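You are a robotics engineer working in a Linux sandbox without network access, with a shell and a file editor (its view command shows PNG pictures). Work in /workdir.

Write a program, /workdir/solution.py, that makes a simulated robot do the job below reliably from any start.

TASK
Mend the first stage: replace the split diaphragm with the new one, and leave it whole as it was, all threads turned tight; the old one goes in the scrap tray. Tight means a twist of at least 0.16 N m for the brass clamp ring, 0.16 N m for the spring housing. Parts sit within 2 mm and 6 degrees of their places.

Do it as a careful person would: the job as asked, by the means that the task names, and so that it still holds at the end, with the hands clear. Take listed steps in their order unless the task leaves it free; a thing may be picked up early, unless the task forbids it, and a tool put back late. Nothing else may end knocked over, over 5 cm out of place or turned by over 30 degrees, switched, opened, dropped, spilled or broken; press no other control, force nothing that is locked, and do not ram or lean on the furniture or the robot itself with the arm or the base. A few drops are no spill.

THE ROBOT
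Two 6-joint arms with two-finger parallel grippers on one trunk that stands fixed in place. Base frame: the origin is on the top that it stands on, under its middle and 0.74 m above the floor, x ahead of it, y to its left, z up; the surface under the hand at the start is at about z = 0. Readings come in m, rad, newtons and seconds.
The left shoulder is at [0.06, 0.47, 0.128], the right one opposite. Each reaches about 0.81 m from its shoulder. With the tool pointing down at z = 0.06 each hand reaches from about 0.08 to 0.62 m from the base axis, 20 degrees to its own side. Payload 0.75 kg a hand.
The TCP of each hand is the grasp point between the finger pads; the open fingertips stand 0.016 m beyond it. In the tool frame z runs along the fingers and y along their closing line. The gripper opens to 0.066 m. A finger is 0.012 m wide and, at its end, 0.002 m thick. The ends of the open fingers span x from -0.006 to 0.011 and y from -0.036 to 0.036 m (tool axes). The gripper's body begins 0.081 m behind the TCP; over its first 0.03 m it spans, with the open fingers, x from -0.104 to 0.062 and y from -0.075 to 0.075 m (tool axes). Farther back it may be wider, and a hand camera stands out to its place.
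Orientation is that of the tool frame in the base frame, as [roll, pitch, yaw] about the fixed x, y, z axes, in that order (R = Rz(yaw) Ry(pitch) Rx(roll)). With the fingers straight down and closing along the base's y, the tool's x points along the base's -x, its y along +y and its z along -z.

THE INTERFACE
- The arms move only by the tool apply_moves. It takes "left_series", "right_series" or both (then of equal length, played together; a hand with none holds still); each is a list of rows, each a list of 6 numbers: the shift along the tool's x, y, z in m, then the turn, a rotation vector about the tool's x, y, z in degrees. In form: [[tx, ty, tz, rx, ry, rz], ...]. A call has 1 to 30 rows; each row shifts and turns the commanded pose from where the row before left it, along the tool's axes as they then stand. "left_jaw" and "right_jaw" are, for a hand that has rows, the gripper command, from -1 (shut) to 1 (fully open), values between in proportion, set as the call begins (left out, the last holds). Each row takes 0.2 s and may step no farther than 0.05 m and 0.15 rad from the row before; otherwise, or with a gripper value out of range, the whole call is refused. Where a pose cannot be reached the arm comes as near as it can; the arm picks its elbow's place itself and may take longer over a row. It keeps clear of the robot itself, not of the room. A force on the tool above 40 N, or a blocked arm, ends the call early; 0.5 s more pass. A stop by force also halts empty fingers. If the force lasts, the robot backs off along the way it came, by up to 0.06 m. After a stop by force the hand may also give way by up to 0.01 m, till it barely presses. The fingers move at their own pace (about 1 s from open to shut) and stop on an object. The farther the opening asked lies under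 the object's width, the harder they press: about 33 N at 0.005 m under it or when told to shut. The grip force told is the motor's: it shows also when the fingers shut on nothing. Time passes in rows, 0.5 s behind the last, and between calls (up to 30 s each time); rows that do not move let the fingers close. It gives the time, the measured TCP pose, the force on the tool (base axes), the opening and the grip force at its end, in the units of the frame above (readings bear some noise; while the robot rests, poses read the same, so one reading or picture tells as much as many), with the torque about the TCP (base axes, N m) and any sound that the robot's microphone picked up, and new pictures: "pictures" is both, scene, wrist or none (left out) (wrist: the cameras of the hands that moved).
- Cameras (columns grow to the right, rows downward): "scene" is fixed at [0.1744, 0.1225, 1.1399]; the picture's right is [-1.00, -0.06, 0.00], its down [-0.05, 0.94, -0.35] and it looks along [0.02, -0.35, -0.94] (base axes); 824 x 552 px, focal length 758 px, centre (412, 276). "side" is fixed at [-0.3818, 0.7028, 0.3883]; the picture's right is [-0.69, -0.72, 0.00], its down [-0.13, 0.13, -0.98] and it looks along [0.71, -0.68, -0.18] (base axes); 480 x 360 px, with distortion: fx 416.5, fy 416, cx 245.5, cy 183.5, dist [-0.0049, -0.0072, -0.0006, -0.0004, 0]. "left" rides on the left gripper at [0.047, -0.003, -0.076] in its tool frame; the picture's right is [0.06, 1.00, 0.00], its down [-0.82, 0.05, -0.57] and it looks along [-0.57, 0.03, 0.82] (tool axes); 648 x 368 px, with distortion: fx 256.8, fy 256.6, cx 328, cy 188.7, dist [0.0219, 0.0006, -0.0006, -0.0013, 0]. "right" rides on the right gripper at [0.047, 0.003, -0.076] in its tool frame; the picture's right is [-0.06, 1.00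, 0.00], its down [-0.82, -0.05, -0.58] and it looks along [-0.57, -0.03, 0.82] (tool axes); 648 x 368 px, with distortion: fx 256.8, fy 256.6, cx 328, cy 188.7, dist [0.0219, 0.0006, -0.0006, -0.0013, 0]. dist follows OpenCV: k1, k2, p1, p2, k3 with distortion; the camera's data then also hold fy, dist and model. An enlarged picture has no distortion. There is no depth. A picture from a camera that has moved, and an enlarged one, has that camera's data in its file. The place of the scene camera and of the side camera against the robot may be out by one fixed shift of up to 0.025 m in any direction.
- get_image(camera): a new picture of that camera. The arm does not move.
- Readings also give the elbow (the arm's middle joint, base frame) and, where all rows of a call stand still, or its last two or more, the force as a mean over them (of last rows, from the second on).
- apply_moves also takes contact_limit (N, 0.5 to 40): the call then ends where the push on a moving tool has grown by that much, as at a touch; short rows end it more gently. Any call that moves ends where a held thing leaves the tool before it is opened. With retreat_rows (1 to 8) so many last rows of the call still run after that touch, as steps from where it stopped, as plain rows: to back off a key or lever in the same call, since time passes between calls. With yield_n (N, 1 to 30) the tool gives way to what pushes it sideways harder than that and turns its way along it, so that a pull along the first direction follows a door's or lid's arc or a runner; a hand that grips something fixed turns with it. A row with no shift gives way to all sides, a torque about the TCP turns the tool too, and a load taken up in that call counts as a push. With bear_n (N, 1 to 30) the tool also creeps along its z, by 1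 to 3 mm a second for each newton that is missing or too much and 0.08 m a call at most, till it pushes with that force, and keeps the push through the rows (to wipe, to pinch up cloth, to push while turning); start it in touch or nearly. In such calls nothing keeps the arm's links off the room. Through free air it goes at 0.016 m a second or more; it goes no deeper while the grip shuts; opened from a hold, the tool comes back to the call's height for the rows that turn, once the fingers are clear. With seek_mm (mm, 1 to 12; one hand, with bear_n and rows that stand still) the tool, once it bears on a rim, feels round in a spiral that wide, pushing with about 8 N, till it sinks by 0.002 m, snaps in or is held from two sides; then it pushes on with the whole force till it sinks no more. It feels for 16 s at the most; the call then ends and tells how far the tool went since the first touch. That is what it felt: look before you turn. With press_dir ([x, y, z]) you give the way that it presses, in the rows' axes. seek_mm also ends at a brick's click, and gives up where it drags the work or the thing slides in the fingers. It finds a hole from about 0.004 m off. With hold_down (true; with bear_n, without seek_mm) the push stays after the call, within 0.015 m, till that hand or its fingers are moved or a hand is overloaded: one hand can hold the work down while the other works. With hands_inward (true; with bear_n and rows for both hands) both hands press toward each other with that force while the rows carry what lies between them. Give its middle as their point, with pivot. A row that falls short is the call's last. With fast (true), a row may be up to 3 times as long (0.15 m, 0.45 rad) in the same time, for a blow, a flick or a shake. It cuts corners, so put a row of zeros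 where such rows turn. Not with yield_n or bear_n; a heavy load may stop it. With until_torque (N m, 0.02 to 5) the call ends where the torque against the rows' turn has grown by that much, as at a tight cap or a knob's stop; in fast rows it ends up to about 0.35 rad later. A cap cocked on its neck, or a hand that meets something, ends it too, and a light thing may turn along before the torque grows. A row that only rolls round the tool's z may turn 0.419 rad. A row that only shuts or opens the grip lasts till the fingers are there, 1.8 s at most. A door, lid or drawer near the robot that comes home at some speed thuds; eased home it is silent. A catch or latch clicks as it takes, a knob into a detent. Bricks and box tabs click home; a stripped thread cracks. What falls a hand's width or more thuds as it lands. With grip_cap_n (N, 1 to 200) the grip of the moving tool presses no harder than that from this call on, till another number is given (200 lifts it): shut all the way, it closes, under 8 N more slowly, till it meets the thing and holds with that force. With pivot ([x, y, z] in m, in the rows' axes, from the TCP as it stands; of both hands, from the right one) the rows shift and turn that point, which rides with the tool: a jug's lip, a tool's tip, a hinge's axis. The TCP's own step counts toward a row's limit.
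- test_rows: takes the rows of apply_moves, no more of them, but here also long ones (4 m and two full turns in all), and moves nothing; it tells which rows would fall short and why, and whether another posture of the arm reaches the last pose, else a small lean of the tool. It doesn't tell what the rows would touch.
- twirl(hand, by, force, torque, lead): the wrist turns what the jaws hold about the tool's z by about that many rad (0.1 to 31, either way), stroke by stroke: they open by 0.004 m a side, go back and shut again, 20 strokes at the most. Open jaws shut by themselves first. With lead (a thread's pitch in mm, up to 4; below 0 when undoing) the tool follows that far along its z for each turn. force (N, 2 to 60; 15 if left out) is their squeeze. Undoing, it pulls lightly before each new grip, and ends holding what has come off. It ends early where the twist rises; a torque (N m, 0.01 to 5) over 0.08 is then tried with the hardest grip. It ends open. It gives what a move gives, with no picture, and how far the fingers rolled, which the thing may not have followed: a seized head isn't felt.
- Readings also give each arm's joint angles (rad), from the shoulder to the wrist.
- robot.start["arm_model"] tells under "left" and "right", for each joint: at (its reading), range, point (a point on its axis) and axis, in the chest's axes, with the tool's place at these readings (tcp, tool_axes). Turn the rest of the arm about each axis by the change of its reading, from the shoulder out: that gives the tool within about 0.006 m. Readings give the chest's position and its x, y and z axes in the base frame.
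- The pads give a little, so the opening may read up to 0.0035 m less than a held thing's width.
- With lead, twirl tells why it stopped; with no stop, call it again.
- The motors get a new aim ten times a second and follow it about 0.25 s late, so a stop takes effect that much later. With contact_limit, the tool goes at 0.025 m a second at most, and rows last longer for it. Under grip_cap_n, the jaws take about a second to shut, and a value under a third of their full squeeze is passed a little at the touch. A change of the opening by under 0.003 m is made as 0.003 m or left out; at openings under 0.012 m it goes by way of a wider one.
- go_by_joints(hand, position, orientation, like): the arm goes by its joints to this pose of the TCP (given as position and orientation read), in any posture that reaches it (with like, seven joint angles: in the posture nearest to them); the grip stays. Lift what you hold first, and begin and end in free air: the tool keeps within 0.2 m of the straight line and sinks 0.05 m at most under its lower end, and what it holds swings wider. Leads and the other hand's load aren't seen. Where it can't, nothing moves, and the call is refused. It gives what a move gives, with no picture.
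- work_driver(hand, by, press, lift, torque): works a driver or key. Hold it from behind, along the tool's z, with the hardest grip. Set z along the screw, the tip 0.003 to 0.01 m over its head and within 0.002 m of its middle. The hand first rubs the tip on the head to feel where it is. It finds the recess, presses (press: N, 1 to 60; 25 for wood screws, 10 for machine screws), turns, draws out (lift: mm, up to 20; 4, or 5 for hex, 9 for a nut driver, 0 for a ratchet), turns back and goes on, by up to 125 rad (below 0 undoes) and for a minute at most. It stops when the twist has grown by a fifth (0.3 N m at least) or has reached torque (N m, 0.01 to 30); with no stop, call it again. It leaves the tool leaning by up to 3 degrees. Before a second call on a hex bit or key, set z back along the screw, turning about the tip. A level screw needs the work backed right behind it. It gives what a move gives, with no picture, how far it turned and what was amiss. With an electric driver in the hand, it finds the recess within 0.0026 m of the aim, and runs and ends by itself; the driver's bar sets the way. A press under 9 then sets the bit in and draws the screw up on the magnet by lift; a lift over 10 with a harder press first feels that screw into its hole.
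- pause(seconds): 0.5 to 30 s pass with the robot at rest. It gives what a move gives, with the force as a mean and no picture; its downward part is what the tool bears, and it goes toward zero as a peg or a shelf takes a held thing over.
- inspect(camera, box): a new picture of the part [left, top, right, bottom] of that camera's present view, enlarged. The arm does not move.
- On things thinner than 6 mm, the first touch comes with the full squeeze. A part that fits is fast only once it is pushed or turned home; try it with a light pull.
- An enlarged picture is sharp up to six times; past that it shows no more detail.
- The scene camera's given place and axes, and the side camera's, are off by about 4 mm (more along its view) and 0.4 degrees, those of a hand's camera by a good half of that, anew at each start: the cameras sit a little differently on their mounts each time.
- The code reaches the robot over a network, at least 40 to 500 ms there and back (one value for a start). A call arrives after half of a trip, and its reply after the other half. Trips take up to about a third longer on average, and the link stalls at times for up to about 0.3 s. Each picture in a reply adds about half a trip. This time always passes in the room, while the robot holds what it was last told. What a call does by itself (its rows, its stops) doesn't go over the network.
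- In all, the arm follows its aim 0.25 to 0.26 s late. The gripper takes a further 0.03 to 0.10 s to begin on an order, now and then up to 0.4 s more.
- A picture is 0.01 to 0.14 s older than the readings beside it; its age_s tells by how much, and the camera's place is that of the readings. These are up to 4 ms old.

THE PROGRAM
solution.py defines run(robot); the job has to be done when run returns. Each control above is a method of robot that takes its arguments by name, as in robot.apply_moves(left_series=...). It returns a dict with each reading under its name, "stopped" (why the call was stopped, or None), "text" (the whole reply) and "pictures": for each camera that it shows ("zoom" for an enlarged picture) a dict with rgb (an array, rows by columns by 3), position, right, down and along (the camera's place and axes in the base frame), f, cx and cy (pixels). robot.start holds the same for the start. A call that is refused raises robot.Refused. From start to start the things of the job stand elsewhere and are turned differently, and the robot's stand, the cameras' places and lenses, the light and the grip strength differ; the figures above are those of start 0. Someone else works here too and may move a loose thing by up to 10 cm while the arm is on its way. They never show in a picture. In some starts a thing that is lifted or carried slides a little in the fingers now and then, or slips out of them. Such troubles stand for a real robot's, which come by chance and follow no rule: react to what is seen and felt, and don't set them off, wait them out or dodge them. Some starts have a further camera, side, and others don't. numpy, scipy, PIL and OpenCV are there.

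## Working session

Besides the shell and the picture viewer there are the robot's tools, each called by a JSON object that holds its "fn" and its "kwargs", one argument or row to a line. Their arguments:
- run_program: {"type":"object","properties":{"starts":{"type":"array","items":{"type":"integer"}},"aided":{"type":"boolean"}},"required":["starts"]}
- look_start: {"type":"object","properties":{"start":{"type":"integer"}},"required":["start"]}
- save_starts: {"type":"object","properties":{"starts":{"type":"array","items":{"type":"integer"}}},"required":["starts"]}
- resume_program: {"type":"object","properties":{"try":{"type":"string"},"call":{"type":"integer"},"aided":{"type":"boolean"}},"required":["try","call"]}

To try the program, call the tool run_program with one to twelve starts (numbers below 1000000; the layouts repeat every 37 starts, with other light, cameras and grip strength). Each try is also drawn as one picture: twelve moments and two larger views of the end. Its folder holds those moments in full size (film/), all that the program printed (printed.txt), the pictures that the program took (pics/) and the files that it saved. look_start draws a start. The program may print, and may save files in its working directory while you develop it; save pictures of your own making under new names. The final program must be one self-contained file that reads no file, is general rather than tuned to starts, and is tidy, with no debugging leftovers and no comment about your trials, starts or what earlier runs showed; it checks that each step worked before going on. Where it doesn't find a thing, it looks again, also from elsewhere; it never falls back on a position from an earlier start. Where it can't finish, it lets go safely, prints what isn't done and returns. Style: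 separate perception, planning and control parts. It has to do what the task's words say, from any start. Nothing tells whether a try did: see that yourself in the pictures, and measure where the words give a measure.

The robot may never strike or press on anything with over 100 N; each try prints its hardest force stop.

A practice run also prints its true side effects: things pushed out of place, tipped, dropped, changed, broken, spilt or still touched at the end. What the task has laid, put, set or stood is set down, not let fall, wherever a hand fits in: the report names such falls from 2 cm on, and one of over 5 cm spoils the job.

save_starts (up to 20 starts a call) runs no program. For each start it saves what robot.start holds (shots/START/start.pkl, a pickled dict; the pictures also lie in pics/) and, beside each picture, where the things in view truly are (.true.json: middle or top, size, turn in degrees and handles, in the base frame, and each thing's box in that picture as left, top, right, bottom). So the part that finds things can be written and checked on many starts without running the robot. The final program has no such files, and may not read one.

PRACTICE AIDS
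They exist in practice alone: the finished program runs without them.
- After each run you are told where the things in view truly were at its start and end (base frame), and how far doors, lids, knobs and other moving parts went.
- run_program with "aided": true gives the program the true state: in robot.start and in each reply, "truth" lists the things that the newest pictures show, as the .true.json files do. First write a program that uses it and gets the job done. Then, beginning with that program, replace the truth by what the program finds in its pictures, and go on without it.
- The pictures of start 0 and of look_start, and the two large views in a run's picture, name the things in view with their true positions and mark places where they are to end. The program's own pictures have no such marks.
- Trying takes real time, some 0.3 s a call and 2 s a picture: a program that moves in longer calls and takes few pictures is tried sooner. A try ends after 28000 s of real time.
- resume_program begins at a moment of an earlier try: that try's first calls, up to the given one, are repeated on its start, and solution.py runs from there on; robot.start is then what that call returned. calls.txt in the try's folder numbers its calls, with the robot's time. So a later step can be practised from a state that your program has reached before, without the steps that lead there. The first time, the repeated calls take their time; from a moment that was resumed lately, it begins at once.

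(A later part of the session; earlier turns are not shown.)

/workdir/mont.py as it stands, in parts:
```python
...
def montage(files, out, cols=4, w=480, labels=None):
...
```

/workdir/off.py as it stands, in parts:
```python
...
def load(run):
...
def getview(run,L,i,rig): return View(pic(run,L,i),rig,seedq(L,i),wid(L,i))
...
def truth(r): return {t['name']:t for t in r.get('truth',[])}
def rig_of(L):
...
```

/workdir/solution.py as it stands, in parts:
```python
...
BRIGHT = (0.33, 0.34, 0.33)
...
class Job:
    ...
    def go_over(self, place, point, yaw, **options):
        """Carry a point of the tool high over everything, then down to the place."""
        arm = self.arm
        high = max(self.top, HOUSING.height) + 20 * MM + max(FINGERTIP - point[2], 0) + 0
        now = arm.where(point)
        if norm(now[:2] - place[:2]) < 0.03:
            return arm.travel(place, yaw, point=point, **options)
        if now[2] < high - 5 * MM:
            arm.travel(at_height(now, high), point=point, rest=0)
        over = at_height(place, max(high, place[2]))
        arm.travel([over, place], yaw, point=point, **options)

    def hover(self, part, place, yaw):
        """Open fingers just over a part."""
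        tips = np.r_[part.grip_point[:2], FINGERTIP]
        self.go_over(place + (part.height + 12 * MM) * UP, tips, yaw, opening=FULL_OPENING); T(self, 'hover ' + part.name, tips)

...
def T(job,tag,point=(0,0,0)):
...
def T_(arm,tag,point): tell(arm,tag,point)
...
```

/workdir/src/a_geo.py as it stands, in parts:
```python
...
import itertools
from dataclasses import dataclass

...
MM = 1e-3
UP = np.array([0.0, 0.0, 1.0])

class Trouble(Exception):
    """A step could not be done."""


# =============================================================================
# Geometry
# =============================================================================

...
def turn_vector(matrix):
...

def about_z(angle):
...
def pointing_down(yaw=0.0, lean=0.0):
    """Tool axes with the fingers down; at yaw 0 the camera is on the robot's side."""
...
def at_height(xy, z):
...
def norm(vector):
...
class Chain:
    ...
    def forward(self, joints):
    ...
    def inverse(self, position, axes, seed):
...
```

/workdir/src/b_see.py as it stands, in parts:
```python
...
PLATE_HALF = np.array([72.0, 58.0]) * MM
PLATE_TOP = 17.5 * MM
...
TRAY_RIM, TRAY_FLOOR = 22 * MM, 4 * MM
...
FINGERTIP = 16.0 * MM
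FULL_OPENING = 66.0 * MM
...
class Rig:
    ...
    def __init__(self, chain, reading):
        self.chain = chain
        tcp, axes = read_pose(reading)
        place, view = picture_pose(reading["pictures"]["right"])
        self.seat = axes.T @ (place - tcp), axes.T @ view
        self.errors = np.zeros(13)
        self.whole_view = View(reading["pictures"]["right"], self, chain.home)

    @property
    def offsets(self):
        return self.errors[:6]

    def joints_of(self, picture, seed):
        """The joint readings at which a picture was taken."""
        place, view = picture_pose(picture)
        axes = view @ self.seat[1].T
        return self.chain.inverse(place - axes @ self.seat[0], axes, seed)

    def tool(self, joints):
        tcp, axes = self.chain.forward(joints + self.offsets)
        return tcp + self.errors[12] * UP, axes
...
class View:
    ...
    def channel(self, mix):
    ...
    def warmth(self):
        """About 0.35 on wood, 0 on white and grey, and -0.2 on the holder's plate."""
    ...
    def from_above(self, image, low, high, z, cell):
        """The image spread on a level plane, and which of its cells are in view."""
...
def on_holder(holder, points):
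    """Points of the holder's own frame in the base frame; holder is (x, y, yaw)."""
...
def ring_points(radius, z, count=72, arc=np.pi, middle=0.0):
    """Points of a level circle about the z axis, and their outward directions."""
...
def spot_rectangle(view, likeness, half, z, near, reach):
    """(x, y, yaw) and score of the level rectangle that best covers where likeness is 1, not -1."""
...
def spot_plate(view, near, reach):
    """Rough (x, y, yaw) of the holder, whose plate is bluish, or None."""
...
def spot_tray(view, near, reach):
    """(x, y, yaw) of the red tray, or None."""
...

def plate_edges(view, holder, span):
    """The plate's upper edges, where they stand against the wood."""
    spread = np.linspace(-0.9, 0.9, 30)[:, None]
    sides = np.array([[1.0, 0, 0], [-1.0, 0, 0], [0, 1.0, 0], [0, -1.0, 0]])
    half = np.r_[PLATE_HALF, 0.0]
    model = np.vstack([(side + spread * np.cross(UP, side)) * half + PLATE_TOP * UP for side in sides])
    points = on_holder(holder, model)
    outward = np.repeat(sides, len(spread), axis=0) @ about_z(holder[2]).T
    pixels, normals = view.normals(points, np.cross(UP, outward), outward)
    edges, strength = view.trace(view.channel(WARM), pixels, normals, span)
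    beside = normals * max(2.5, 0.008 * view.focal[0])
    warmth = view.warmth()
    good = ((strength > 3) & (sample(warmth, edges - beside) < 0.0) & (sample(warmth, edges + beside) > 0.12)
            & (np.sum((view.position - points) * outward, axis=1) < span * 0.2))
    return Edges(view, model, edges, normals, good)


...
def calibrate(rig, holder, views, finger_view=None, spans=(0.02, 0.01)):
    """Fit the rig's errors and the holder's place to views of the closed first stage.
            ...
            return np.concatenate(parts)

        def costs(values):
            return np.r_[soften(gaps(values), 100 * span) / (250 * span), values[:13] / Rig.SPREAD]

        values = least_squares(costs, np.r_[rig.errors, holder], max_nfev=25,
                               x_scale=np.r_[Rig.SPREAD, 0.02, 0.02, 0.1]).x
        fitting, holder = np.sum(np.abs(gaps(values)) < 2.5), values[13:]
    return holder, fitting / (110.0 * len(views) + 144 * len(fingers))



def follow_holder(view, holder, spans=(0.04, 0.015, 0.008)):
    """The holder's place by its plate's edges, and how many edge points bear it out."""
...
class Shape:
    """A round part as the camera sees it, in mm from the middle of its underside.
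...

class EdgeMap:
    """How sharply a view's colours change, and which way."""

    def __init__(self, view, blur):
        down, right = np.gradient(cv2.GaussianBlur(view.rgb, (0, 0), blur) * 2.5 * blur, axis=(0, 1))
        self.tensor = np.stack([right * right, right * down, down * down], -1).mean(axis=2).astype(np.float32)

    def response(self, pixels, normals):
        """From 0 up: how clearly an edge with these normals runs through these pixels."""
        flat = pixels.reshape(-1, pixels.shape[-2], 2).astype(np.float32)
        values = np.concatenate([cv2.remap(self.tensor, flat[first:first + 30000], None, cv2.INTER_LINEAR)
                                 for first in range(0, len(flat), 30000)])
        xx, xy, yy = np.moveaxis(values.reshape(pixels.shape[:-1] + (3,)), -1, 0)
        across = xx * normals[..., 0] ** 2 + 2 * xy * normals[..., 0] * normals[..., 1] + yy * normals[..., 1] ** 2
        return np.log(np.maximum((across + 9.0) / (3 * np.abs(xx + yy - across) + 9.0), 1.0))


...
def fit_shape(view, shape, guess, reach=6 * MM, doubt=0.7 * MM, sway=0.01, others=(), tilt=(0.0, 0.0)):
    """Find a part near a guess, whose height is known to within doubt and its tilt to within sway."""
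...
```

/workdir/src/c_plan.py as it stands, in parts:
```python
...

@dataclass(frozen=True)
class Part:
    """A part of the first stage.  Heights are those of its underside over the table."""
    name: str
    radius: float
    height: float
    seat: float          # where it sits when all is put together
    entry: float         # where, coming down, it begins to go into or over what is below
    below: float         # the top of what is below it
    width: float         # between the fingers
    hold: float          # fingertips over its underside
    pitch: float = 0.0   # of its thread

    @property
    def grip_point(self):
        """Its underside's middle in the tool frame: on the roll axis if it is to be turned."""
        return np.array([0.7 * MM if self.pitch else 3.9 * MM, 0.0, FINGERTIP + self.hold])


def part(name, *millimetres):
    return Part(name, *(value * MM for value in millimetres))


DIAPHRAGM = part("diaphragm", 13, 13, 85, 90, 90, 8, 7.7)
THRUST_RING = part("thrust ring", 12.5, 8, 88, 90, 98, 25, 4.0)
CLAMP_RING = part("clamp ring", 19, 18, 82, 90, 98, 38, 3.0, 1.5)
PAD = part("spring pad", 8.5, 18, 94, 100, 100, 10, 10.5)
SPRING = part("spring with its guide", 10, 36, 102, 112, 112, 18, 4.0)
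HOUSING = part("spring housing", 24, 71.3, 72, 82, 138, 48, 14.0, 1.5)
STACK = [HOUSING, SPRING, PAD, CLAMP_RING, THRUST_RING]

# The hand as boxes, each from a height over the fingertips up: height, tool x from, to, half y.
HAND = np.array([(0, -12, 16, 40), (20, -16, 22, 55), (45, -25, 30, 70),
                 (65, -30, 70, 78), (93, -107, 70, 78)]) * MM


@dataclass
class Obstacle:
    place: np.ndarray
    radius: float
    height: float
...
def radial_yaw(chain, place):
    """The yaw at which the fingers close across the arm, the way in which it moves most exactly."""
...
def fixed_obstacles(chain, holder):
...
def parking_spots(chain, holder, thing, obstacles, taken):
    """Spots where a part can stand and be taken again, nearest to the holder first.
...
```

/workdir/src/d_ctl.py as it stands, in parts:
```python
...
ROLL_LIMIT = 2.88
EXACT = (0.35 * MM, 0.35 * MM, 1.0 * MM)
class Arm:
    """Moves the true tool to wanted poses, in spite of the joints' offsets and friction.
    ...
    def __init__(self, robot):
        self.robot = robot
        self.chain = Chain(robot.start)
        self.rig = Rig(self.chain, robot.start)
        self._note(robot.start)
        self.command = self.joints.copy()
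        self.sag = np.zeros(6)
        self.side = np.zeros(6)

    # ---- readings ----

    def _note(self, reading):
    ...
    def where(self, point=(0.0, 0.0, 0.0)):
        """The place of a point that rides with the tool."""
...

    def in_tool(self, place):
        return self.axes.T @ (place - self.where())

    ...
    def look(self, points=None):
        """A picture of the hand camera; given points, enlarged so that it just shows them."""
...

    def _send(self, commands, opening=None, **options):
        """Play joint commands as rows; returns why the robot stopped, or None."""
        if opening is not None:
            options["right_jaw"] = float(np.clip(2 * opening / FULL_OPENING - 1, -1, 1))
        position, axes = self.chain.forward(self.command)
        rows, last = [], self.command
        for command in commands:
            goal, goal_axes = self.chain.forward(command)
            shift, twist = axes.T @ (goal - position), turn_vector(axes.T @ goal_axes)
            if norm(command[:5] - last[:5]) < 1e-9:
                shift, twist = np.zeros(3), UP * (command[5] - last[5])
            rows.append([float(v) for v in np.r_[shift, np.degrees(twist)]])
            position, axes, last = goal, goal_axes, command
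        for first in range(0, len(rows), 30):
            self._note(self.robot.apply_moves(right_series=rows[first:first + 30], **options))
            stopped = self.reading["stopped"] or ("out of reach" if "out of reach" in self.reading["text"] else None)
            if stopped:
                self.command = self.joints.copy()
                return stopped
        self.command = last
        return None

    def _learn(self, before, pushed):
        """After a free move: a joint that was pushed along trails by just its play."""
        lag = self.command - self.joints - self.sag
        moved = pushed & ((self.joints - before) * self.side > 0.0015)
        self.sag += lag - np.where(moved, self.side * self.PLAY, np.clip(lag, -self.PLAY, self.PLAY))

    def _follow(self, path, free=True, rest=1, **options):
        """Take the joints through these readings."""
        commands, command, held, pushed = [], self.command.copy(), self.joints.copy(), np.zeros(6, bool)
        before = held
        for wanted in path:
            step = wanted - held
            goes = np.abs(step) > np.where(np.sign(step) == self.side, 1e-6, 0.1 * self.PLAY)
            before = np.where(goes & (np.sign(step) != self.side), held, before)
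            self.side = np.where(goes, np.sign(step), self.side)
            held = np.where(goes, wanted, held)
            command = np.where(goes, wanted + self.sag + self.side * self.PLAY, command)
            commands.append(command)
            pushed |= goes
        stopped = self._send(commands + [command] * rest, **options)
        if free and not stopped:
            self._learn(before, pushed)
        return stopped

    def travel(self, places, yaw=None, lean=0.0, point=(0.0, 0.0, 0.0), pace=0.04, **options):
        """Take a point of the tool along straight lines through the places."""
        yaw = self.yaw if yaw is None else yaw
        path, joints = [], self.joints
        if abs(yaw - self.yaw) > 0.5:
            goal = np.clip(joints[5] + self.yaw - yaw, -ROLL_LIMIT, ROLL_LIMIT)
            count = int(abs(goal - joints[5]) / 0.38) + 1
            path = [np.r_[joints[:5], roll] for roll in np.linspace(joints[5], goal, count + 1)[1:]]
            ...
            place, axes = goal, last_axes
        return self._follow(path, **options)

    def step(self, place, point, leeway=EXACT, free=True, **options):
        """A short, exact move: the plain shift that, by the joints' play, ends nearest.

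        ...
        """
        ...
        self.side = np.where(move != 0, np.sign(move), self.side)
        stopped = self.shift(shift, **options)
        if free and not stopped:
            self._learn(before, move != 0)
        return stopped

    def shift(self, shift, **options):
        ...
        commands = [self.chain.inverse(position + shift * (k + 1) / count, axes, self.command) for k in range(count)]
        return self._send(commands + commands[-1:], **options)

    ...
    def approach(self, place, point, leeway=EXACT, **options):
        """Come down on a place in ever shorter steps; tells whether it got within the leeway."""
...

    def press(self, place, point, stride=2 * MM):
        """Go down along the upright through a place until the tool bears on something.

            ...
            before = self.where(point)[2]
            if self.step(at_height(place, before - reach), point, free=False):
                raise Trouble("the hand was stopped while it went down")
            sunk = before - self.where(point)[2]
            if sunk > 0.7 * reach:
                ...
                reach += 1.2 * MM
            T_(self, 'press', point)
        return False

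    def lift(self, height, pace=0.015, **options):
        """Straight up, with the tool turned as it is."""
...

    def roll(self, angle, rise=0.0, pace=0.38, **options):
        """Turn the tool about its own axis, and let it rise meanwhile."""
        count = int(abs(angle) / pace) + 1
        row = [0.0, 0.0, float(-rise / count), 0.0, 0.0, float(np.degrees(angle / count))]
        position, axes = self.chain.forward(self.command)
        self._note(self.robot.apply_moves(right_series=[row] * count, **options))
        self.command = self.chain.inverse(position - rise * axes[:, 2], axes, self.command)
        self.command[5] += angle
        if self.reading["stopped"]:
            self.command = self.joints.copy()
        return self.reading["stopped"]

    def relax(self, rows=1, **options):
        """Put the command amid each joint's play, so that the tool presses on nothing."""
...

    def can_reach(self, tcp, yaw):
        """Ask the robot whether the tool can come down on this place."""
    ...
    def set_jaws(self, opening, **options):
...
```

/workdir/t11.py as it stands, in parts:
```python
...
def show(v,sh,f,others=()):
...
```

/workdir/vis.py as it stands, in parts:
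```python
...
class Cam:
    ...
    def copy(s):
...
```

```bash
cd /workdir && cp -r src src_v1 && python3 - <<'E'
import re
a=open('src/a_geo.py').read()
a=a.replace('''class Trouble(Exception):
    """A step could not be done."""
''','''class Trouble(Exception):
    """A step could not be done."""


class Dropped(Trouble):
    """What the hand held has left the fingers."""
''')
open('src/a_geo.py','w').write(a)

b=open('src/b_see.py').read()
b=b.replace('''    return holder, fitting / (110.0 * len(views) + 144 * len(fingers))



''','''    return holder, fitting / (110.0 * len(views) + 144 * len(fingers))


''')
b=b.replace('''class EdgeMap:''','''BODY_SHAPE = Shape([(13.65, 88.9), (15.2, 90), (20.15, 83), (21.15, 81), (22.6, 74.1)],
                   [(13.8, 15.1, 82, 88.8), (0, 20, 74, 81)])
DIAPHRAGM_SHAPE = Shape([(13.15, 2.3), (6.55, 2.4), (4.55, 11.6), (3.72, 12.5)],
                        [(0, 13.0, 0, 2.1), (0, 4.4, 2.3, 11.5)])
THRUST_RING_SHAPE = Shape([(13.1, 7.4), (9.55, 7.4), (12.65, 8.1), (9.9, 8.2), (13.1, 0.4), (9.55, 0.4)],
                          [(9.7, 12.95, 0.4, 7.3)])
CLAMP_RING_SHAPE = Shape([(10.55, 18), (18.6, 18.1), (10.6, 14.8)],
                         [(10.7, 18.4, 14.9, 17.9), (15, 19.5, 0, 16.5)])
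PAD_SHAPE = Shape([(8.85, 7.5), (5.15, 16.5), (4.35, 18.1), (8.85, 0)],
                  [(0, 8.7, 0, 7.3), (0, 5, 7.5, 16.3)])
SPRING_SHAPE = Shape([(10.05, 35.2), (9.15, 36.5), (10.05, 27.8)],
                     [(0, 9.9, 27.8, 35), (0, 9.3, 0, 27.8)])
HOUSING_SHAPE = Shape([(3.9, 71.3), (12.85, 71.3), (15.1, 69.2)],
                      [(0, 24, 0, 24), (0, 20, 24, 45), (0, 14.8, 45, 69)])


class EdgeMap:''')
b=b.replace('''def plate_edges(view, holder, span):''','''def spot_blue_disc(view, near, reach):
    """Rough place of the blue diaphragm near a place of about its height, or None."""
    cell = 1 * MM
    red, _, blue = np.moveaxis(view.rgb + 10.0, -1, 0)
    values, seen, points = view.from_above(np.log(blue / red), near[:2] - reach, near[:2] + reach, near[2], cell)
    values = np.where(seen, np.clip(values / 0.2 - 2.8, -1.0, 1.0), -1.0).astype(np.float32)
    out = np.hypot(*np.meshgrid(*[np.arange(-24, 25) * cell] * 2))
    disc, around = (out > 7 * MM) & (out < 12 * MM), (out > 16 * MM) & (out < 24 * MM)
    score = cv2.filter2D(values, -1, (disc / disc.sum() - around / around.sum()).astype(np.float32))
    peak = np.unravel_index(score.argmax(), score.shape)
    return points[peak] if score[peak] > 1.1 else None


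def plate_edges(view, holder, span):''')
open('src/b_see.py','w').write(b)

c=open('src/c_plan.py').read()
i=c.index('@dataclass(frozen=True)'); j=c.index('# The hand as boxes')
c=c[:i]+'''@dataclass(frozen=True)
class Part:
    """A part of the first stage.  Heights are those of its underside over the table."""
    name: str
    shape: Shape
    radius: float
    height: float
    seat: float          # where it sits when all is put together
    entry: float         # where, coming down, it begins to go into or over what is below
    below: float         # the top of what is below it
    width: float         # between the fingers
    hold: float          # fingertips over its underside
    thread: float = 0.0  # how far it goes down on its thread

    @property
    def grip_point(self):
        """Its underside's middle in the tool frame: on the roll axis if it is to be turned."""
        return np.array([0.9 * MM if self.thread else 3.9 * MM, 0.0, FINGERTIP + self.hold])

    @property
    def full_turn(self):
        """The angle between loose and tight."""
        return self.thread / LEAD

    def outline(self, place, margin=5 * MM):
        return np.vstack([place + ring_points(self.radius + margin, z, 12)[0] for z in (0, self.height)])


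def part_in_mm(name, shape, *lengths):
    return Part(name, shape, *(length * MM for length in lengths))


LEAD = 1.5 * MM / (2 * np.pi)  # of both threads, per radian
BOARD_TOP = 17 * MM
OLD_DIAPHRAGM = part_in_mm("split diaphragm", DIAPHRAGM_SHAPE, 13, 13, 85, 90, 90, 8, 7.7)
NEW_DIAPHRAGM = replace(OLD_DIAPHRAGM, name="new diaphragm")
THRUST_RING = part_in_mm("thrust ring", THRUST_RING_SHAPE, 12.5, 8, 88, 90, 98, 25, 4.0)
CLAMP_RING = part_in_mm("clamp ring", CLAMP_RING_SHAPE, 19, 18, 82, 90, 98, 38, 3.0, 4.5)
PAD = part_in_mm("spring pad", PAD_SHAPE, 8.5, 18, 94, 100, 100, 10, 10.5)
SPRING = part_in_mm("spring with its guide", SPRING_SHAPE, 10, 36, 102, 112, 112, 18, 4.0)
HOUSING = part_in_mm("spring housing", HOUSING_SHAPE, 24, 71.3, 72, 82, 138, 48, 14.0, 6.0)
UPPER_PARTS = [THRUST_RING, CLAMP_RING, PAD, SPRING, HOUSING]
PARKING_ORDER = [SPRING, THRUST_RING, PAD, CLAMP_RING, HOUSING]
CENTRED_BY = {PAD: NEW_DIAPHRAGM, SPRING: PAD}  # the others go on the body's axis, as the clamp ring does

'''+c[j:]
open('src/c_plan.py','w').write(c)
a=open('src/a_geo.py').read().replace('import dataclass','import dataclass, replace'); open('src/a_geo.py','w').write(a)

d=open('src/d_ctl.py').read()
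d=d.replace('''        self.side = np.zeros(6)

''','''        self.side = np.zeros(6)
        self.gripped = 0.0  # the opening at which the fingers took hold of something

''',1)
i=d.index('    def _send('); j=d.index('    def _learn(')
d=d[:i]+'''    def _apply(self, rows, **options):
        """One call of the robot; tells whether it was stopped."""
        self._note(self.robot.apply_moves(right_series=rows, **options))
        stopped = bool(self.reading["stopped"]) or "out of reach" in self.reading["text"]
        if stopped:
            self.command = self.joints.copy()
        if stopped and self.gripped:
            why = self.reading["stopped"]
            self._note(self.robot.apply_moves(right_series=[[0.0] * 6]))
            self.reading["stopped"] = why
        if self.opening < self.gripped - 4 * MM:
            self.gripped, self.command = 0.0, self.joints.copy() if stopped else None
            raise Dropped("it slipped out of the fingers")
        return stopped

    def _send(self, commands, opening=None, **options):
        """Play joint commands as rows."""
        if opening is not None:
            options["right_jaw"] = float(np.clip(2 * opening / FULL_OPENING - 1, -1, 1))
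            self.gripped = 0.0
        position, axes = self.chain.forward(self.command)
        rows, last = [], self.command
        for command in commands:
            goal, goal_axes = self.chain.forward(command)
            shift, twist = axes.T @ (goal - position), turn_vector(axes.T @ goal_axes)
            if norm(command[:5] - last[:5]) < 1e-9:
                shift, twist = np.zeros(3), UP * (command[5] - last[5])
            rows.append([float(v) for v in np.r_[shift, np.degrees(twist)]])
            position, axes, last = goal, goal_axes, command
        for first in range(0, len(rows), 30):
            if self._apply(rows[first:first + 30], commands[first:first + 30][-1], **options):
                raise Trouble(f"the arm stopped: {self.reading['stopped'] or 'out of reach'}")

'''+d[j:]
i=d.index('    def _apply('); j=d.index('    def _send(')
d=d[:i]+'''    def _apply(self, rows, command, **options):
        """One call of the robot, whose rows lead to this command; returns why it was stopped, or None."""
        self._note(self.robot.apply_moves(right_series=rows, **options))
        stopped = self.reading["stopped"] or ("out of reach" if "out of reach" in self.reading["text"] else None)
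        self.command = self.joints.copy() if stopped else command
        if stopped and self.gripped:
            self._note(self.robot.apply_moves(right_series=[[0.0] * 6]))
        if self.opening < self.gripped - 4 * MM:
            self.gripped = 0.0
            raise Dropped("it slipped out of the fingers")
        return stopped

'''+d[j:]
d=d.replace('''            if self._apply(rows[first:first + 30], commands[first:first + 30][-1], **options):
                raise Trouble(f"the arm stopped: {self.reading['stopped'] or 'out of reach'}")
''','''            stopped = self._apply(rows[first:first + 30], commands[first:first + 30][-1], **options)
            if stopped:
                raise Trouble(f"the arm stopped: {stopped}")
''')
d=d.replace('''        stopped = self._send(commands + [command] * rest, **options)
        if free and not stopped:
            self._learn(before, pushed)
        return stopped
''','''        self._send(commands + [command] * rest, **options)
        if free:
            self._learn(before, pushed)
''')
d=d.replace('return self._follow(','self._follow(').replace('return self._send(','self._send(')
d=d.replace('''        stopped = self.shift(shift, **options)
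        if free and not stopped:
            self._learn(before, move != 0)
        return stopped
''','''        self.shift(shift, **options)
        if free:
            self._learn(before, move != 0)
''')
d=d.replace('def press(self, place, point, stride=2 * MM):','def press(self, place, point, leeway=EXACT, stride=2 * MM):')
d=d.replace('''            if self.step(at_height(place, before - reach), point, free=False):
                raise Trouble("the hand was stopped while it went down")
''','''            self.step(at_height(place, before - reach), point, leeway, free=False)
''')
d=d.replace("            T_(self, 'press', point)\n","")
i=d.index('    def roll('); j=d.index('    def relax(')
d=d[:i]+'''    def roll(self, angle, rise=0.0, pace=0.38, **options):
        """Turn the tool about its own axis, and let it rise meanwhile; tells whether it was stopped."""
        count = int(abs(angle) / pace) + 1
        row = [0.0, 0.0, float(-rise / count), 0.0, 0.0, float(np.degrees(angle / count))]
        position, axes = self.chain.forward(self.command)
        command = self.chain.inverse(position - rise * axes[:, 2], axes, self.command)
        command[5] += angle
        return bool(self._apply([row] * count, command, **options))

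'''+d[j:]
d=d.replace('''    def in_tool(self, place):''','''    @property
    def lean(self):
        return norm(self.axes[:2, 2])

    def in_tool(self, place):''')
d+='''
    def shut(self, width):
        """Close the fingers on something of about this width."""
        if self.reading["right_grasp_force"] < 10:
            self.set_jaws(0.0)
        if abs(self.opening - width) > 3 * MM:
            raise Trouble("the fingers did not close on it as they should")
        self.gripped = self.opening
'''
open('src/d_ctl.py','w').write(d)
E
cat > src/e_job.py <<'E'


# =============================================================================
# The job
# =============================================================================

SURE = 0.45  # share of a part's edges that have to be seen
LOOSELY = (2 * MM, 2 * MM, 1 * MM)


class Job:
    def __init__(self, robot):
        self.arm = Arm(robot)
        self.holder = self.tray = None
        self.stack = [OLD_DIAPHRAGM] + UPPER_PARTS   # what is on the body, from the bottom up
        self.places = {}       # of the parts that stand elsewhere
        self.spots = {}        # where parts are to be parked
        self.off_centre = {}   # where parts on the body were seen, from the middle of the holder's plate
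        self.held = self.point = None   # the part in the hand, and its place in the tool frame

    # ---- looking ----

    @property
    def top(self):
        return max([OLD_DIAPHRAGM.below] + [part.seat + part.height for part in self.stack])

    def holder_outline(self):
        corners = np.array([[1, 1, 0], [1, -1, 0], [-1, 1, 0], [-1, -1, 0]]) * np.r_[PLATE_HALF + 4 * MM, 0]
        return on_holder(self.holder, np.vstack([corners + PLATE_TOP * UP, ring_points(0.02, self.top, 8)[0]]))

    def survey(self):
        """Find the holder, the tray and the new diaphragm, and learn the arm's errors on the way."""
        arm, rig = self.arm, self.arm.rig
        arm.travel([0.27, -0.33, 0.27], 0.0, 0.25)
        view = arm.look()
        self.holder = spot_plate(view, arm.where(), 0.22)
        self.holder, share = calibrate(rig, self.holder, [view], spans=(0.08, 0.05, 0.03, 0.015))
        views = [arm.look(self.holder_outline())]
        self.holder, share = calibrate(rig, self.holder, views)
        for yaw, back, height in ((-1.7, 0.10, 0.2), (1.7, 0.04, 0.2), (0.0, 0.025, 0.175)):
            arm.travel(at_height(self.holder, height) - back * about_z(yaw)[:, 0], yaw)
            views.append(arm.look(self.holder_outline()))
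            self.holder, share = calibrate(rig, self.holder, views, spans=(0.06, 0.03, 0.015, 0.008))
        arm.travel([at_height(self.holder[:2] + [-0.03, 0.05], 0.185), [0.21, self.holder[1] + 0.2, 0.17]], 0.0, 0.3)
        parking = arm.look()
        fingers = arm.look(arm.where() + np.array([[10, -40, 16], [-4, 40, 16]]) * MM @ arm.axes.T)
        self.holder, share = calibrate(rig, self.holder, views, fingers, spans=(0.03, 0.015, 0.008))
        view.place()
        parking.place()
        self.tray = spot_tray(parking, arm.where() + [0.08, 0.0, 0.0], 0.15)
        self.places[NEW_DIAPHRAGM] = spot_blue_disc(view, at_height(self.holder, BOARD_TOP), 0.3)
        for part in PARKING_ORDER:
            self.choose_spot(part)

    def choose_spot(self, part):
        arm = self.arm
        obstacles = fixed_obstacles(arm.chain, self.holder) + [Obstacle(self.tray[:2], 66 * MM, TRAY_RIM)]
        taken = {other: spot for other, spot in self.spots.items() if other is not part}
        for spot in parking_spots(arm.chain, self.holder, part, obstacles, taken):
            if arm.can_reach(at_height(spot, FINGERTIP + part.hold), radial_yaw(arm.chain, spot)):
                self.spots[part] = spot
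                return
        raise Trouble("there is no room to put it down")

    def check_holder(self):
        self.holder, count = follow_holder(self.arm.look(self.holder_outline()), self.holder)
        if count < 20:
            raise Trouble("the holder is not where it was")

    def sight(self, part, place, **doubts):
        found = fit_shape(self.arm.look(part.outline(place)), part.shape, place, **doubts)
        if found.share < SURE:
            raise Trouble("it is not to be seen where it should be")
        return found

    def sight_on_stack(self, part, **doubts):
        self.check_holder()
        others = [(BODY_SHAPE, at_height(self.holder, 0.0))]
        others += [(other.shape, at_height(self.holder, other.seat)) for other in self.stack if other is not part]
        found = self.sight(part, at_height(self.holder, part.seat), others=others, **doubts)
        self.off_centre[part] = found.place[:2] - self.holder[:2]
        return found

    def sight_in_hand(self):
        arm = self.arm
        tilt = turn_vector(arm.axes @ pointing_down(arm.yaw).T)[:2]
        found = self.sight(self.held, arm.where(self.point), tilt=tilt)
        return arm.in_tool(found.place)

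    # ---- handling ----

    def yaw_at(self, place):
        """The hand's turn: across the arm, but with its body kept away from what stands beyond the holder."""
        if place[0] > 0.22 and abs(place[1] - self.holder[1]) > 0.1:
            return np.copysign(np.pi / 2, place[1] - self.holder[1])
        return radial_yaw(self.arm.chain, place)

    def go_over(self, place, point, yaw, **options):
        """Carry a point of the tool high over everything, then down to the place."""
        arm = self.arm
        high = max(self.top, HOUSING.height) + 20 * MM
        now = arm.where(point)
        if norm(now[:2] - place[:2]) < 0.03:
            return arm.travel(place, yaw, point=point, **options)
        if now[2] < high - 5 * MM:
            arm.travel(at_height(now, high), point=point, rest=0)
        arm.travel([at_height(place, max(high, place[2])), place], yaw, point=point, **options)

    def hover(self, part, place):
        """Open fingers just over a part."""
        tips = np.r_[part.grip_point[:2], FINGERTIP]
        self.go_over(place + (part.height + 12 * MM) * UP, tips, self.yaw_at(place), opening=FULL_OPENING)

    def grip(self, part, place, leeway=None):
        arm = self.arm
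        if leeway is None:
            leeway = np.array((0.6, 0.5, 1.0) if part.thread else (1.0, 0.5, 0.7)) * MM
            arm.travel(place + 8 * MM * UP, point=part.grip_point, pace=0.02, opening=part.width + 14 * MM)
        arm.approach(place, part.grip_point, leeway)
        point = arm.in_tool(place) * [1, 0, 1]
        if part.thread:
            arm.relax(opening=0.0)
        arm.shut(part.width)
        self.held, self.point = part, point

    def regrip(self, roll, height):
        """Let go of a threaded part, which is at this height, turn the wrist back and take it anew."""
        arm, part = self.arm, self.held
        place = at_height(arm.where(self.point), height)
        arm.relax(opening=part.width + 12 * MM)
        self.held = None
        arm.roll(roll - arm.joints[5])
        if arm.lean > 0.015:
            arm.travel([place + 6 * MM * UP, place + 3 * MM * UP], point=part.grip_point)
        self.grip(part, place, np.array([0.8, 1.2, 1.2]) * MM)

    def let_go(self):
        arm, part = self.arm, self.held
        arm.relax()
        arm.set_jaws(part.width + 14 * MM)
        self.held = None
        arm.lift(part.height - part.hold + 12 * MM)

    def unscrew(self):
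        arm, part = self.arm, self.held
        turned = arm.joints[5]
        arm.roll(-0.3, pace=0.06)
        while True:
            angle = -ROLL_LIMIT - arm.joints[5]
            arm.roll(angle, -LEAD * angle, until_torque=0.3)
            turned -= arm.joints[5]
            if turned > part.full_turn + 0.3:
                before = arm.where(self.point)[2]
                arm.lift(3 * MM, free=False, rest=2)
                if arm.where(self.point)[2] - before > 2.4 * MM:
                    return
                arm.lift(before - arm.where(self.point)[2], free=False)
            if turned > part.full_turn + 15:
                raise Trouble("it does not come off its thread")
            self.regrip(ROLL_LIMIT, part.seat + min(LEAD * turned, part.thread))
            turned += arm.joints[5]

    def screw(self):
        arm, part = self.arm, self.held
        turned = -arm.joints[5]
        while True:
            angle = ROLL_LIMIT - arm.joints[5]
            stopped = arm.roll(angle, -LEAD * angle, pace=0.2, until_torque=0.25)
            turned += arm.joints[5]
            if stopped:
                break
            if turned > part.full_turn + 10:
                raise Trouble("it does not get tight")
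            self.regrip(-ROLL_LIMIT, part.seat + max(part.thread - LEAD * turned, 0.0))
            turned -= arm.joints[5]
        if turned < part.full_turn - 3:
            raise Trouble("it sticks on its thread")

    def pick(self, part):
        arm = self.arm
        if part in self.stack:
            self.hover(part, at_height(self.holder, part.seat))
            place = at_height(self.sight_on_stack(part).place, part.seat)
        else:
            self.hover(part, self.places[part])
            place = self.sight(part, self.places[part]).place
        self.grip(part, place)
        self.sight_in_hand()
        if part in self.stack and part.thread:
            self.unscrew()
        start = arm.where(self.point)
        arm.lift(12 * MM, pace=0.004)
        if part in self.stack:
            self.stack.remove(part)
            arm.travel(at_height(start, part.below + 15 * MM), point=self.point, pace=0.015)
        self.places.pop(part, None)

    def set_down(self, place):
        arm, part = self.arm, self.held
        self.go_over(place + 20 * MM * UP, self.point, self.yaw_at(place))
        self.point = self.sight_in_hand()
        arm.travel(place + 4 * MM * UP, point=self.point, pace=0.01)
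        arm.press(arm.where(self.point) - 10 * MM * UP, self.point, LOOSELY)
        self.places[part] = arm.where(self.point)
        self.let_go()
        arm.set_jaws(FULL_OPENING)
        self.sight(part, self.places[part])

    def insert(self):
        arm, part = self.arm, self.held
        self.go_over(at_height(self.holder, part.below + 20 * MM), self.point, self.yaw_at(self.holder))
        self.check_holder()
        self.point = self.sight_in_hand()
        axis = self.holder[:2] + self.off_centre[CENTRED_BY.get(part, CLAMP_RING)]
        arm.approach(at_height(axis, part.below + 2 * MM), self.point)
        if part.below > part.entry + 10 * MM:
            arm.approach(at_height(axis, part.entry + 2 * MM), self.point)
        arm.press(at_height(axis, part.seat - 3 * MM), self.point)
        if arm.where(self.point)[2] > part.seat + part.thread + 1.5 * MM:
            raise Trouble("it does not go down to its seat")
        if part.thread:
            self.screw()
        self.let_go()
        self.stack.append(part)
        arm.set_jaws(FULL_OPENING)
        self.sight_on_stack(part, doubt=1.5 * MM, sway=0.05)

    # ---- the steps ----

    def take_off(self, part):
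        self.pick(part)
        if part is OLD_DIAPHRAGM:
            self.set_down(at_height(self.tray, TRAY_FLOOR) - [0.01, 0.0, 0.0])
        else:
            self.set_down(at_height(self.spots[part], 0.0))

    def put_on(self, part):
        self.pick(part)
        self.insert()

    def stages(self):
        return ([(self.survey,)] + [(self.take_off, part) for part in self.stack_order()[::-1]]
                + [(self.put_on, part) for part in [NEW_DIAPHRAGM] + UPPER_PARTS])

    def stack_order(self):
        return [OLD_DIAPHRAGM] + UPPER_PARTS
E
cat > src/z_dev.py <<'E'


import pickle, contextlib, traceback, base64, zlib, sys, io
np.set_printoptions(precision=3, suppress=True, linewidth=200)
STATE=None
PARTS={p.name:p for p in [OLD_DIAPHRAGM,NEW_DIAPHRAGM]+UPPER_PARTS}
NAMES={'split diaphragm':['split diaphragm'],'new diaphragm':['new diaphragm'],'thrust ring':['white thrust ring'],'clamp ring':['brass clamp ring'],'spring pad':['black spring pad'],'spring with its guide':['main spring','red spring guide'],'spring housing':['spring housing']}
def chain_names():
    f=sys._getframe(2); out=[]
    while f:
        n=f.f_code.co_name
        if n in('main','go_on','run'): break
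        if not n.startswith(('_','<')) and n not in('g','shift','wrapped'): out.append(n)
        f=f.f_back
    return '.'.join(out[::-1][-3:])
class Log:
    def __init__(self, robot):
        self._r=robot; self.start=robot.start; self.Refused=robot.Refused; self.log=[('start',{},self._strip(robot.start))]; self.n=0; self.truth={}; self._tr(robot.start); self.job=None; self.pending=None; self.fits=[]
    def _tr(self,r):
        for t in r.get('truth',[]) or []:
            o=self.truth.get(t['name']); self.truth[t['name']]=t
            if o and 'centre' in t and t['name'] not in sum(NAMES.values(),[]) and (norm(np.array(o['centre'])-t['centre'])>0.0025 or abs(o.get('yaw',0)-t.get('yaw',0))>3): print(f"!! #{self.n} MOVED {t['name']} {o['centre']} {o.get('yaw')} -> {t['centre']} {t.get('yaw')}")
    def _strip(self,r):
        d={k:v for k,v in r.items() if k!='pictures'}
        d['pictures']={c:{k:v for k,v in p.items() if k!='rgb'} for c,p in (r.get('pictures') or {}).items()}
        return d
    def __getattr__(self,name):
        f=getattr(self._r,name)
        def g(**k):
            r=f(**k); self.n+=1; self._tr(r)
            d=self._strip(r); d['by']=chain_names()
            if self.job is not None: d['rig']=self.job.arm.rig.errors.copy()
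            self.log.append((name,k,d))
            for c,p in (r.get('pictures') or {}).items(): cv2.imwrite(f'c{self.n:03d}_{c}.png',p['rgb'][:,:,::-1])
            if name=='apply_moves' and self.job is not None:
                a=self.job.arm; a._note(r); tell(self.job,d['by'])
            return r
        return g
    def save(self): pickle.dump(self.log,open('log.pkl','wb')); pickle.dump(self.fits,open('fits.pkl','wb'))
def extra(r):
    return ' | '.join(l for l in r['text'].split('\n') if not l.startswith(('left_','right_','chest','time_s','right joints','truth')))[:300]
def tell(job,tag):
    a=job.arm; r=a.reading; rv=np.degrees(turn_vector(a.axes@pointing_down(a.yaw).T)); point=job.point if job.held else (0,0,FINGERTIP)
    print(f"#{a.robot.n} {tag} t={r['time_s']:.0f} {'p' if job.held else 'tips'}={(a.where(point)*1e3).round(1)} tilt={rv[:2].round(1)} j6={a.joints[5]:.2f} F={[round(f) for f in r['right_contact_force']]} Tz={r['right_torque'][2]} w={r['right_gripper_width']*1e3:.1f} {extra(r)}")
def truth_of(r,names):
    now={t['name']:t for t in r.log[-1][2].get('truth',[])}
    return ' ; '.join(f"{n.split()[0]} {[round(v*1e3) for v in now[n]['centre'][:2]+now[n]['foot_top_z'][:1]]} y{now[n]['yaw']:.0f} t{now[n]['tilt']}" for n in names if n in now)
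LOG=None
def spy(name,show):
    f=globals()[name]
    def wrapped(*a,**k):
        out=f(*a,**k); show(out,*a,**k); return out
    globals()[name]=wrapped
def show_fit(f,view,shape,guess,**k):
    fr=sys._getframe(2); part=None
    while fr and part is None: part=fr.f_locals.get('part'); fr=fr.f_back
    by=chain_names()
    LOG.fits.append(dict(n=LOG.n,part=part.name,by=by,guess=guess,k={a:b for a,b in k.items() if a!='others'},place=f.place,tilt=f.tilt,share=f.share,holder=LOG.job.holder,stack=[p.name for p in LOG.job.stack]))
    print(f"  #{LOG.n} fit {by} {part.name[:12]} d={((f.place-guess)*1e3).round(1)} at {(f.place*1e3).round(1)} tilt={np.degrees(f.tilt).round(1)} share={f.share:.2f} | {truth_of(LOG,NAMES[part.name]+['first stage body'])}")
spy('fit_shape',show_fit)
spy('follow_holder',lambda o,*a,**k: print(f'  #{LOG.n} holder {(o[0][:2]*1e3).round(1)} {o[0][2]:.3f} n={o[1]}'))
spy('calibrate',lambda o,rig,*a,**k: print(f'  #{LOG.n} calibrate {(o[0][:2]*1e3).round(1)} share={o[1]:.2f} {(rig.errors*1e3).round(1)}'))
spy('spot_rectangle',lambda o,*a,**k: print(f'  #{LOG.n} rectangle {o[0]} {o[1]:.2f}'))
spy('spot_blue_disc',lambda o,*a,**k: print(f'  #{LOG.n} blue {o}'))
class Pk(pickle.Pickler):
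    def persistent_id(self,o): return o.name if isinstance(o,Part) else None
class Un(pickle.Unpickler):
    def persistent_load(self,n): return PARTS[n]
def MARK(job,what,**k):
    a=job.arm; r=a.robot
    d=dict(job={n:v for n,v in vars(job).items() if n!='arm'},arm={n:v for n,v in vars(a).items() if n not in('robot','chain','rig')},errors=a.rig.errors,start=r.log[0][2],n=r.n,stage=job.stage,what=what,k=k,truth=r.truth)
    d['arm']['reading']=r._strip(a.reading)
    with open(f'state_{r.n:03d}.pkl','wb') as f: Pk(f).dump(d)
    print(f'== mark {r.n} {what} stage {job.stage}')
def restore(r):
    d=Un(io.BytesIO(zlib.decompress(base64.b64decode(STATE)))).load()
    s=dict(d['start']); s['pictures']={'right':dict(s['pictures']['right'],rgb=np.zeros((368,648,3),np.uint8))}
    r.start=s; r.log=[('start',{},d['start'])]+[('old',{},{})]*d['n']; r.n=d['n']; r.truth=d['truth']
    job=Job(r); vars(job).update(d['job']); vars(job.arm).update(d['arm']); job.arm.rig.errors=d['errors']; r.job=job
    return job,d
def go_on(job,first,last=99):
    for i,(f,*args) in enumerate(job.stages()):
        if first<=i<=last:
            job.stage=i; MARK(job,'stage'); f(*args)
    job.stage=min(last,i)+1; MARK(job,'stage')
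def run(robot):
    global LOG
    with open('out.txt','w',buffering=1) as f, contextlib.redirect_stdout(f):
        r=LOG=Log(robot)
        try: main(r)
        except Exception:
            traceback.print_exc(file=f)
            with contextlib.suppress(Exception): MARK(r.job,'failed'); r.get_image(camera='right'); print([t for t in r.log[-1][2].get('truth',[]) if t['name'] in sum(NAMES.values(),[])])
        finally: r.save()
E
cat > e20.py <<'E'
def main(r):
    job=Job(r); r.job=job; go_on(job,0)
E
cat > t12.py <<'E'
from off import *
for s in range(10):
    run=f'012_start{s}'; L=pickle.load(open(f'runs/{run}/log.pkl','rb'))
    print(s,[(i,n) for i,(n,k,d) in enumerate(L) if n=='get_image']) if s==0 else None
for run in ['016_start0','016_start1','016_start2']+[f'012_start{s}' for s in range(10)]:
    L=load(run); rig=rig_of(L); T=truth(L[0][2]); T.update(truth(L[2][2]))
    for i,(n,k,d) in enumerate(L[:20]):
        if n=='get_image':
            if 'rig' in L[-1][2]: rig.errors=L[-1][2]['rig']
            v=getview(run,L,i,rig); tcp=rig.tool(v.joints)[0]; t=time.time()
            print(run,i,tcp,'plate',spot_plate(v,tcp,0.22),'tray',spot_tray(v,tcp+[.08,0,0],.15),'blue',spot_blue_disc(v,at_height(tcp,.017),.3),T.get('new diaphragm',{}).get('centre'),T.get('scrap tray',{}).get('centre'),round(time.time()-t,1))
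E
python3 t12.py 2>&1 | cut -c1-250
```

```text
0 [(2, 'get_image')]
016_start0 2 [ 0.27  -0.321  0.268] plate [ 0.274 -0.312  1.14 ] tray None blue [ 0.283 -0.487  0.017] [0.281, -0.492, 0.023] [0.303, -0.118, 0.011] 0.6
016_start0 11 [ 0.21  -0.115  0.168] plate None tray [ 0.304 -0.11   1.38 ] blue None [0.281, -0.492, 0.023] [0.303, -0.118, 0.011] 0.5
016_start1 2 [ 0.279 -0.343  0.267] plate [ 0.295 -0.357  1.68 ] tray None blue [ 0.313 -0.546  0.017] [0.314, -0.532, 0.023] [0.319, -0.114, 0.011] 0.5
016_start1 11 [ 0.213 -0.159  0.167] plate [ 0.159 -0.365  1.5  ] tray [ 0.331 -0.139  0.   ] blue None [0.314, -0.532, 0.023] [0.319, -0.114, 0.011] 0.5
016_start2 2 [ 0.278 -0.327  0.267] plate [ 0.282 -0.312  1.74 ] tray None blue [ 0.308 -0.529  0.017] [0.299, -0.526, 0.023] [0.311, -0.133, 0.011] 0.6
016_start2 11 [ 0.211 -0.113  0.17 ] plate None tray [ 0.32  -0.129  1.62 ] blue None [0.299, -0.526, 0.023] [0.311, -0.133, 0.011] 0.5
Traceback (most recent call last):
  File "/workdir/t12.py", line 10, in <module>
    v=getview(run,L,i,rig); tcp=rig.tool(v.joints)[0]; t=time.time()
  File "/workdir/off.py", line 18, in getview
    def getview(run,L,i,rig): return View(pic(run,L,i),rig,seedq(L,i),wid(L,i))
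                                     ~~~~^^^^^^^^^^^^^^^^^^^^^^^^^^^^^^^^^^^^^^
  File "<string>", line 196, in __init__
  File "<string>", line 199, in place
  File "<string>", line 175, in camera
  File "<string>", line 166, in tool
IndexError: index 12 is out of bounds for axis 0 with size 12
```

```bash
cd /workdir && python3 mont.py pics/m.png 3 600 runs/016_start0/c002_right.png runs/016_start1/c002_right.png runs/016_start2/c002_right.png runs/016_start0/c011_right.png runs/016_start1/c011_right.png runs/016_start2/c011_right.png
```

```text
(no output)
```

View /workdir/pics/m.png

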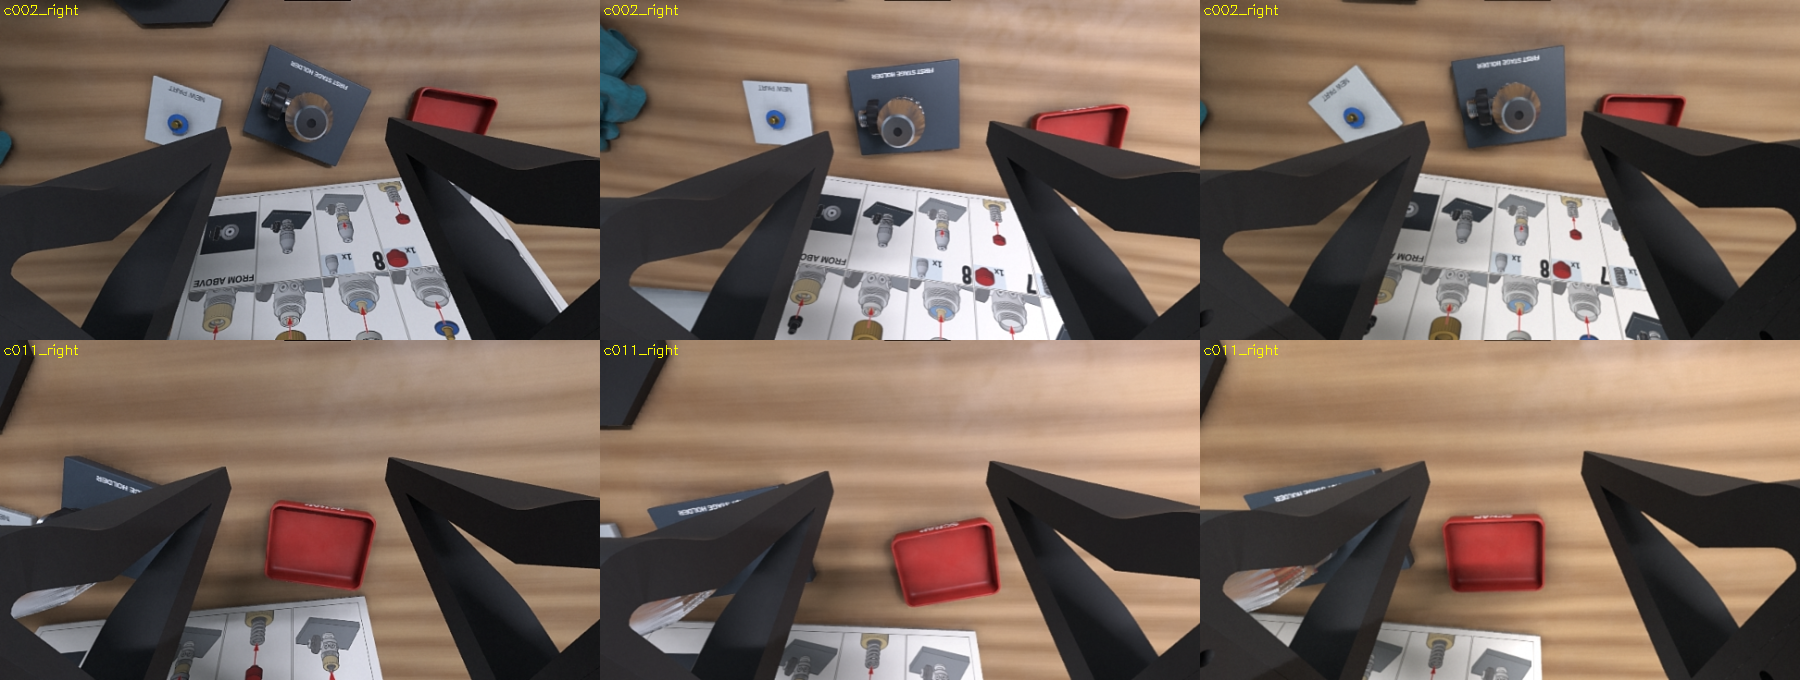

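```bash
cd /workdir && cat > t12.py <<'E'
from off import *
ims=[]
for run in ['016_start0','016_start1','016_start2']:
    L=load(run); rig=rig_of(L); rig.errors=L[-1][2]['rig']
    for i in (2,11):
        v=getview(run,L,i,rig); red,green,blue=np.moveaxis(v.rgb+8,-1,0); x=np.log(red*blue/green**2); y=np.log(blue/red)
        ims+= [np.dstack([np.clip(x*255,0,255)]*3).astype(np.uint8)]
        print(run,i,np.percentile(x,[5,50,80,90,95,98,99]),np.percentile(y,[5,50,95,99,99.9]))
        tcp=rig.tool(v.joints)[0]
        print(spot_rectangle(v,np.clip(x/0.2-1.8,-1,1),TRAY_HALF,.0165,tcp+[.08,0,0],.15), spot_rectangle(v,np.where(v.channel(BRIGHT) > 150, -1.0, np.clip((0.12 - v.warmth()) / 0.2, -1.0, 1.0)),PLATE_HALF,PLATE_TOP,tcp,.22))
montage(ims,'pics/m.png',4,400,list(range(6)))
E
python3 t12.py
```

```text
016_start0 2 [-0.031  0.028  0.059  0.08   0.103  0.208  0.905] [-0.416  0.009  0.198  0.311  0.954]
(array([ 0.289, -0.184,  1.44 ]), 0.18802009522914886) (array([ 0.274, -0.312,  1.14 ]), 1.088409423828125)
016_start0 11 [-0.027  0.022  0.066  0.104  0.158  0.981  1.046] [-0.451 -0.295  0.154  0.334  0.372]
(array([ 0.304, -0.11 ,  1.38 ]), 1.803547739982605) (array([ 0.156, -0.325,  1.5  ]), 0.5113871693611145)
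016_start1 2 [-0.019  0.034  0.063  0.082  0.1    0.148  0.906] [-0.445 -0.019  0.208  0.792  0.946]
(array([ 0.316, -0.203,  1.32 ]), 0.02251914143562317) (array([ 0.295, -0.357,  1.68 ]), 1.181827425956726)
016_start1 11 [-0.015  0.031  0.075  0.102  0.134  0.979  1.034] [-0.47  -0.317  0.12   0.193  0.334]
(array([ 0.331, -0.139,  0.   ]), 1.5758060216903687) (array([ 0.159, -0.365,  1.5  ]), 0.6056999564170837)
016_start2 2 [-0.058 -0.     0.027  0.046  0.065  0.1    0.733] [-0.492 -0.065  0.105  0.223  0.811]
(array([ 0.306, -0.187,  1.38 ]), 0.19080612063407898) (array([ 0.282, -0.312,  1.74 ]), 1.1935821771621704)
016_start2 11 [-0.058 -0.01   0.035  0.062  0.104  0.93   0.986] [-0.522 -0.382  0.065  0.143  0.275]
(array([ 0.32 , -0.129,  1.62 ]), 1.7568080425262451) (array([ 0.431, -0.113,  0.   ]), 0.3765391409397125)
```

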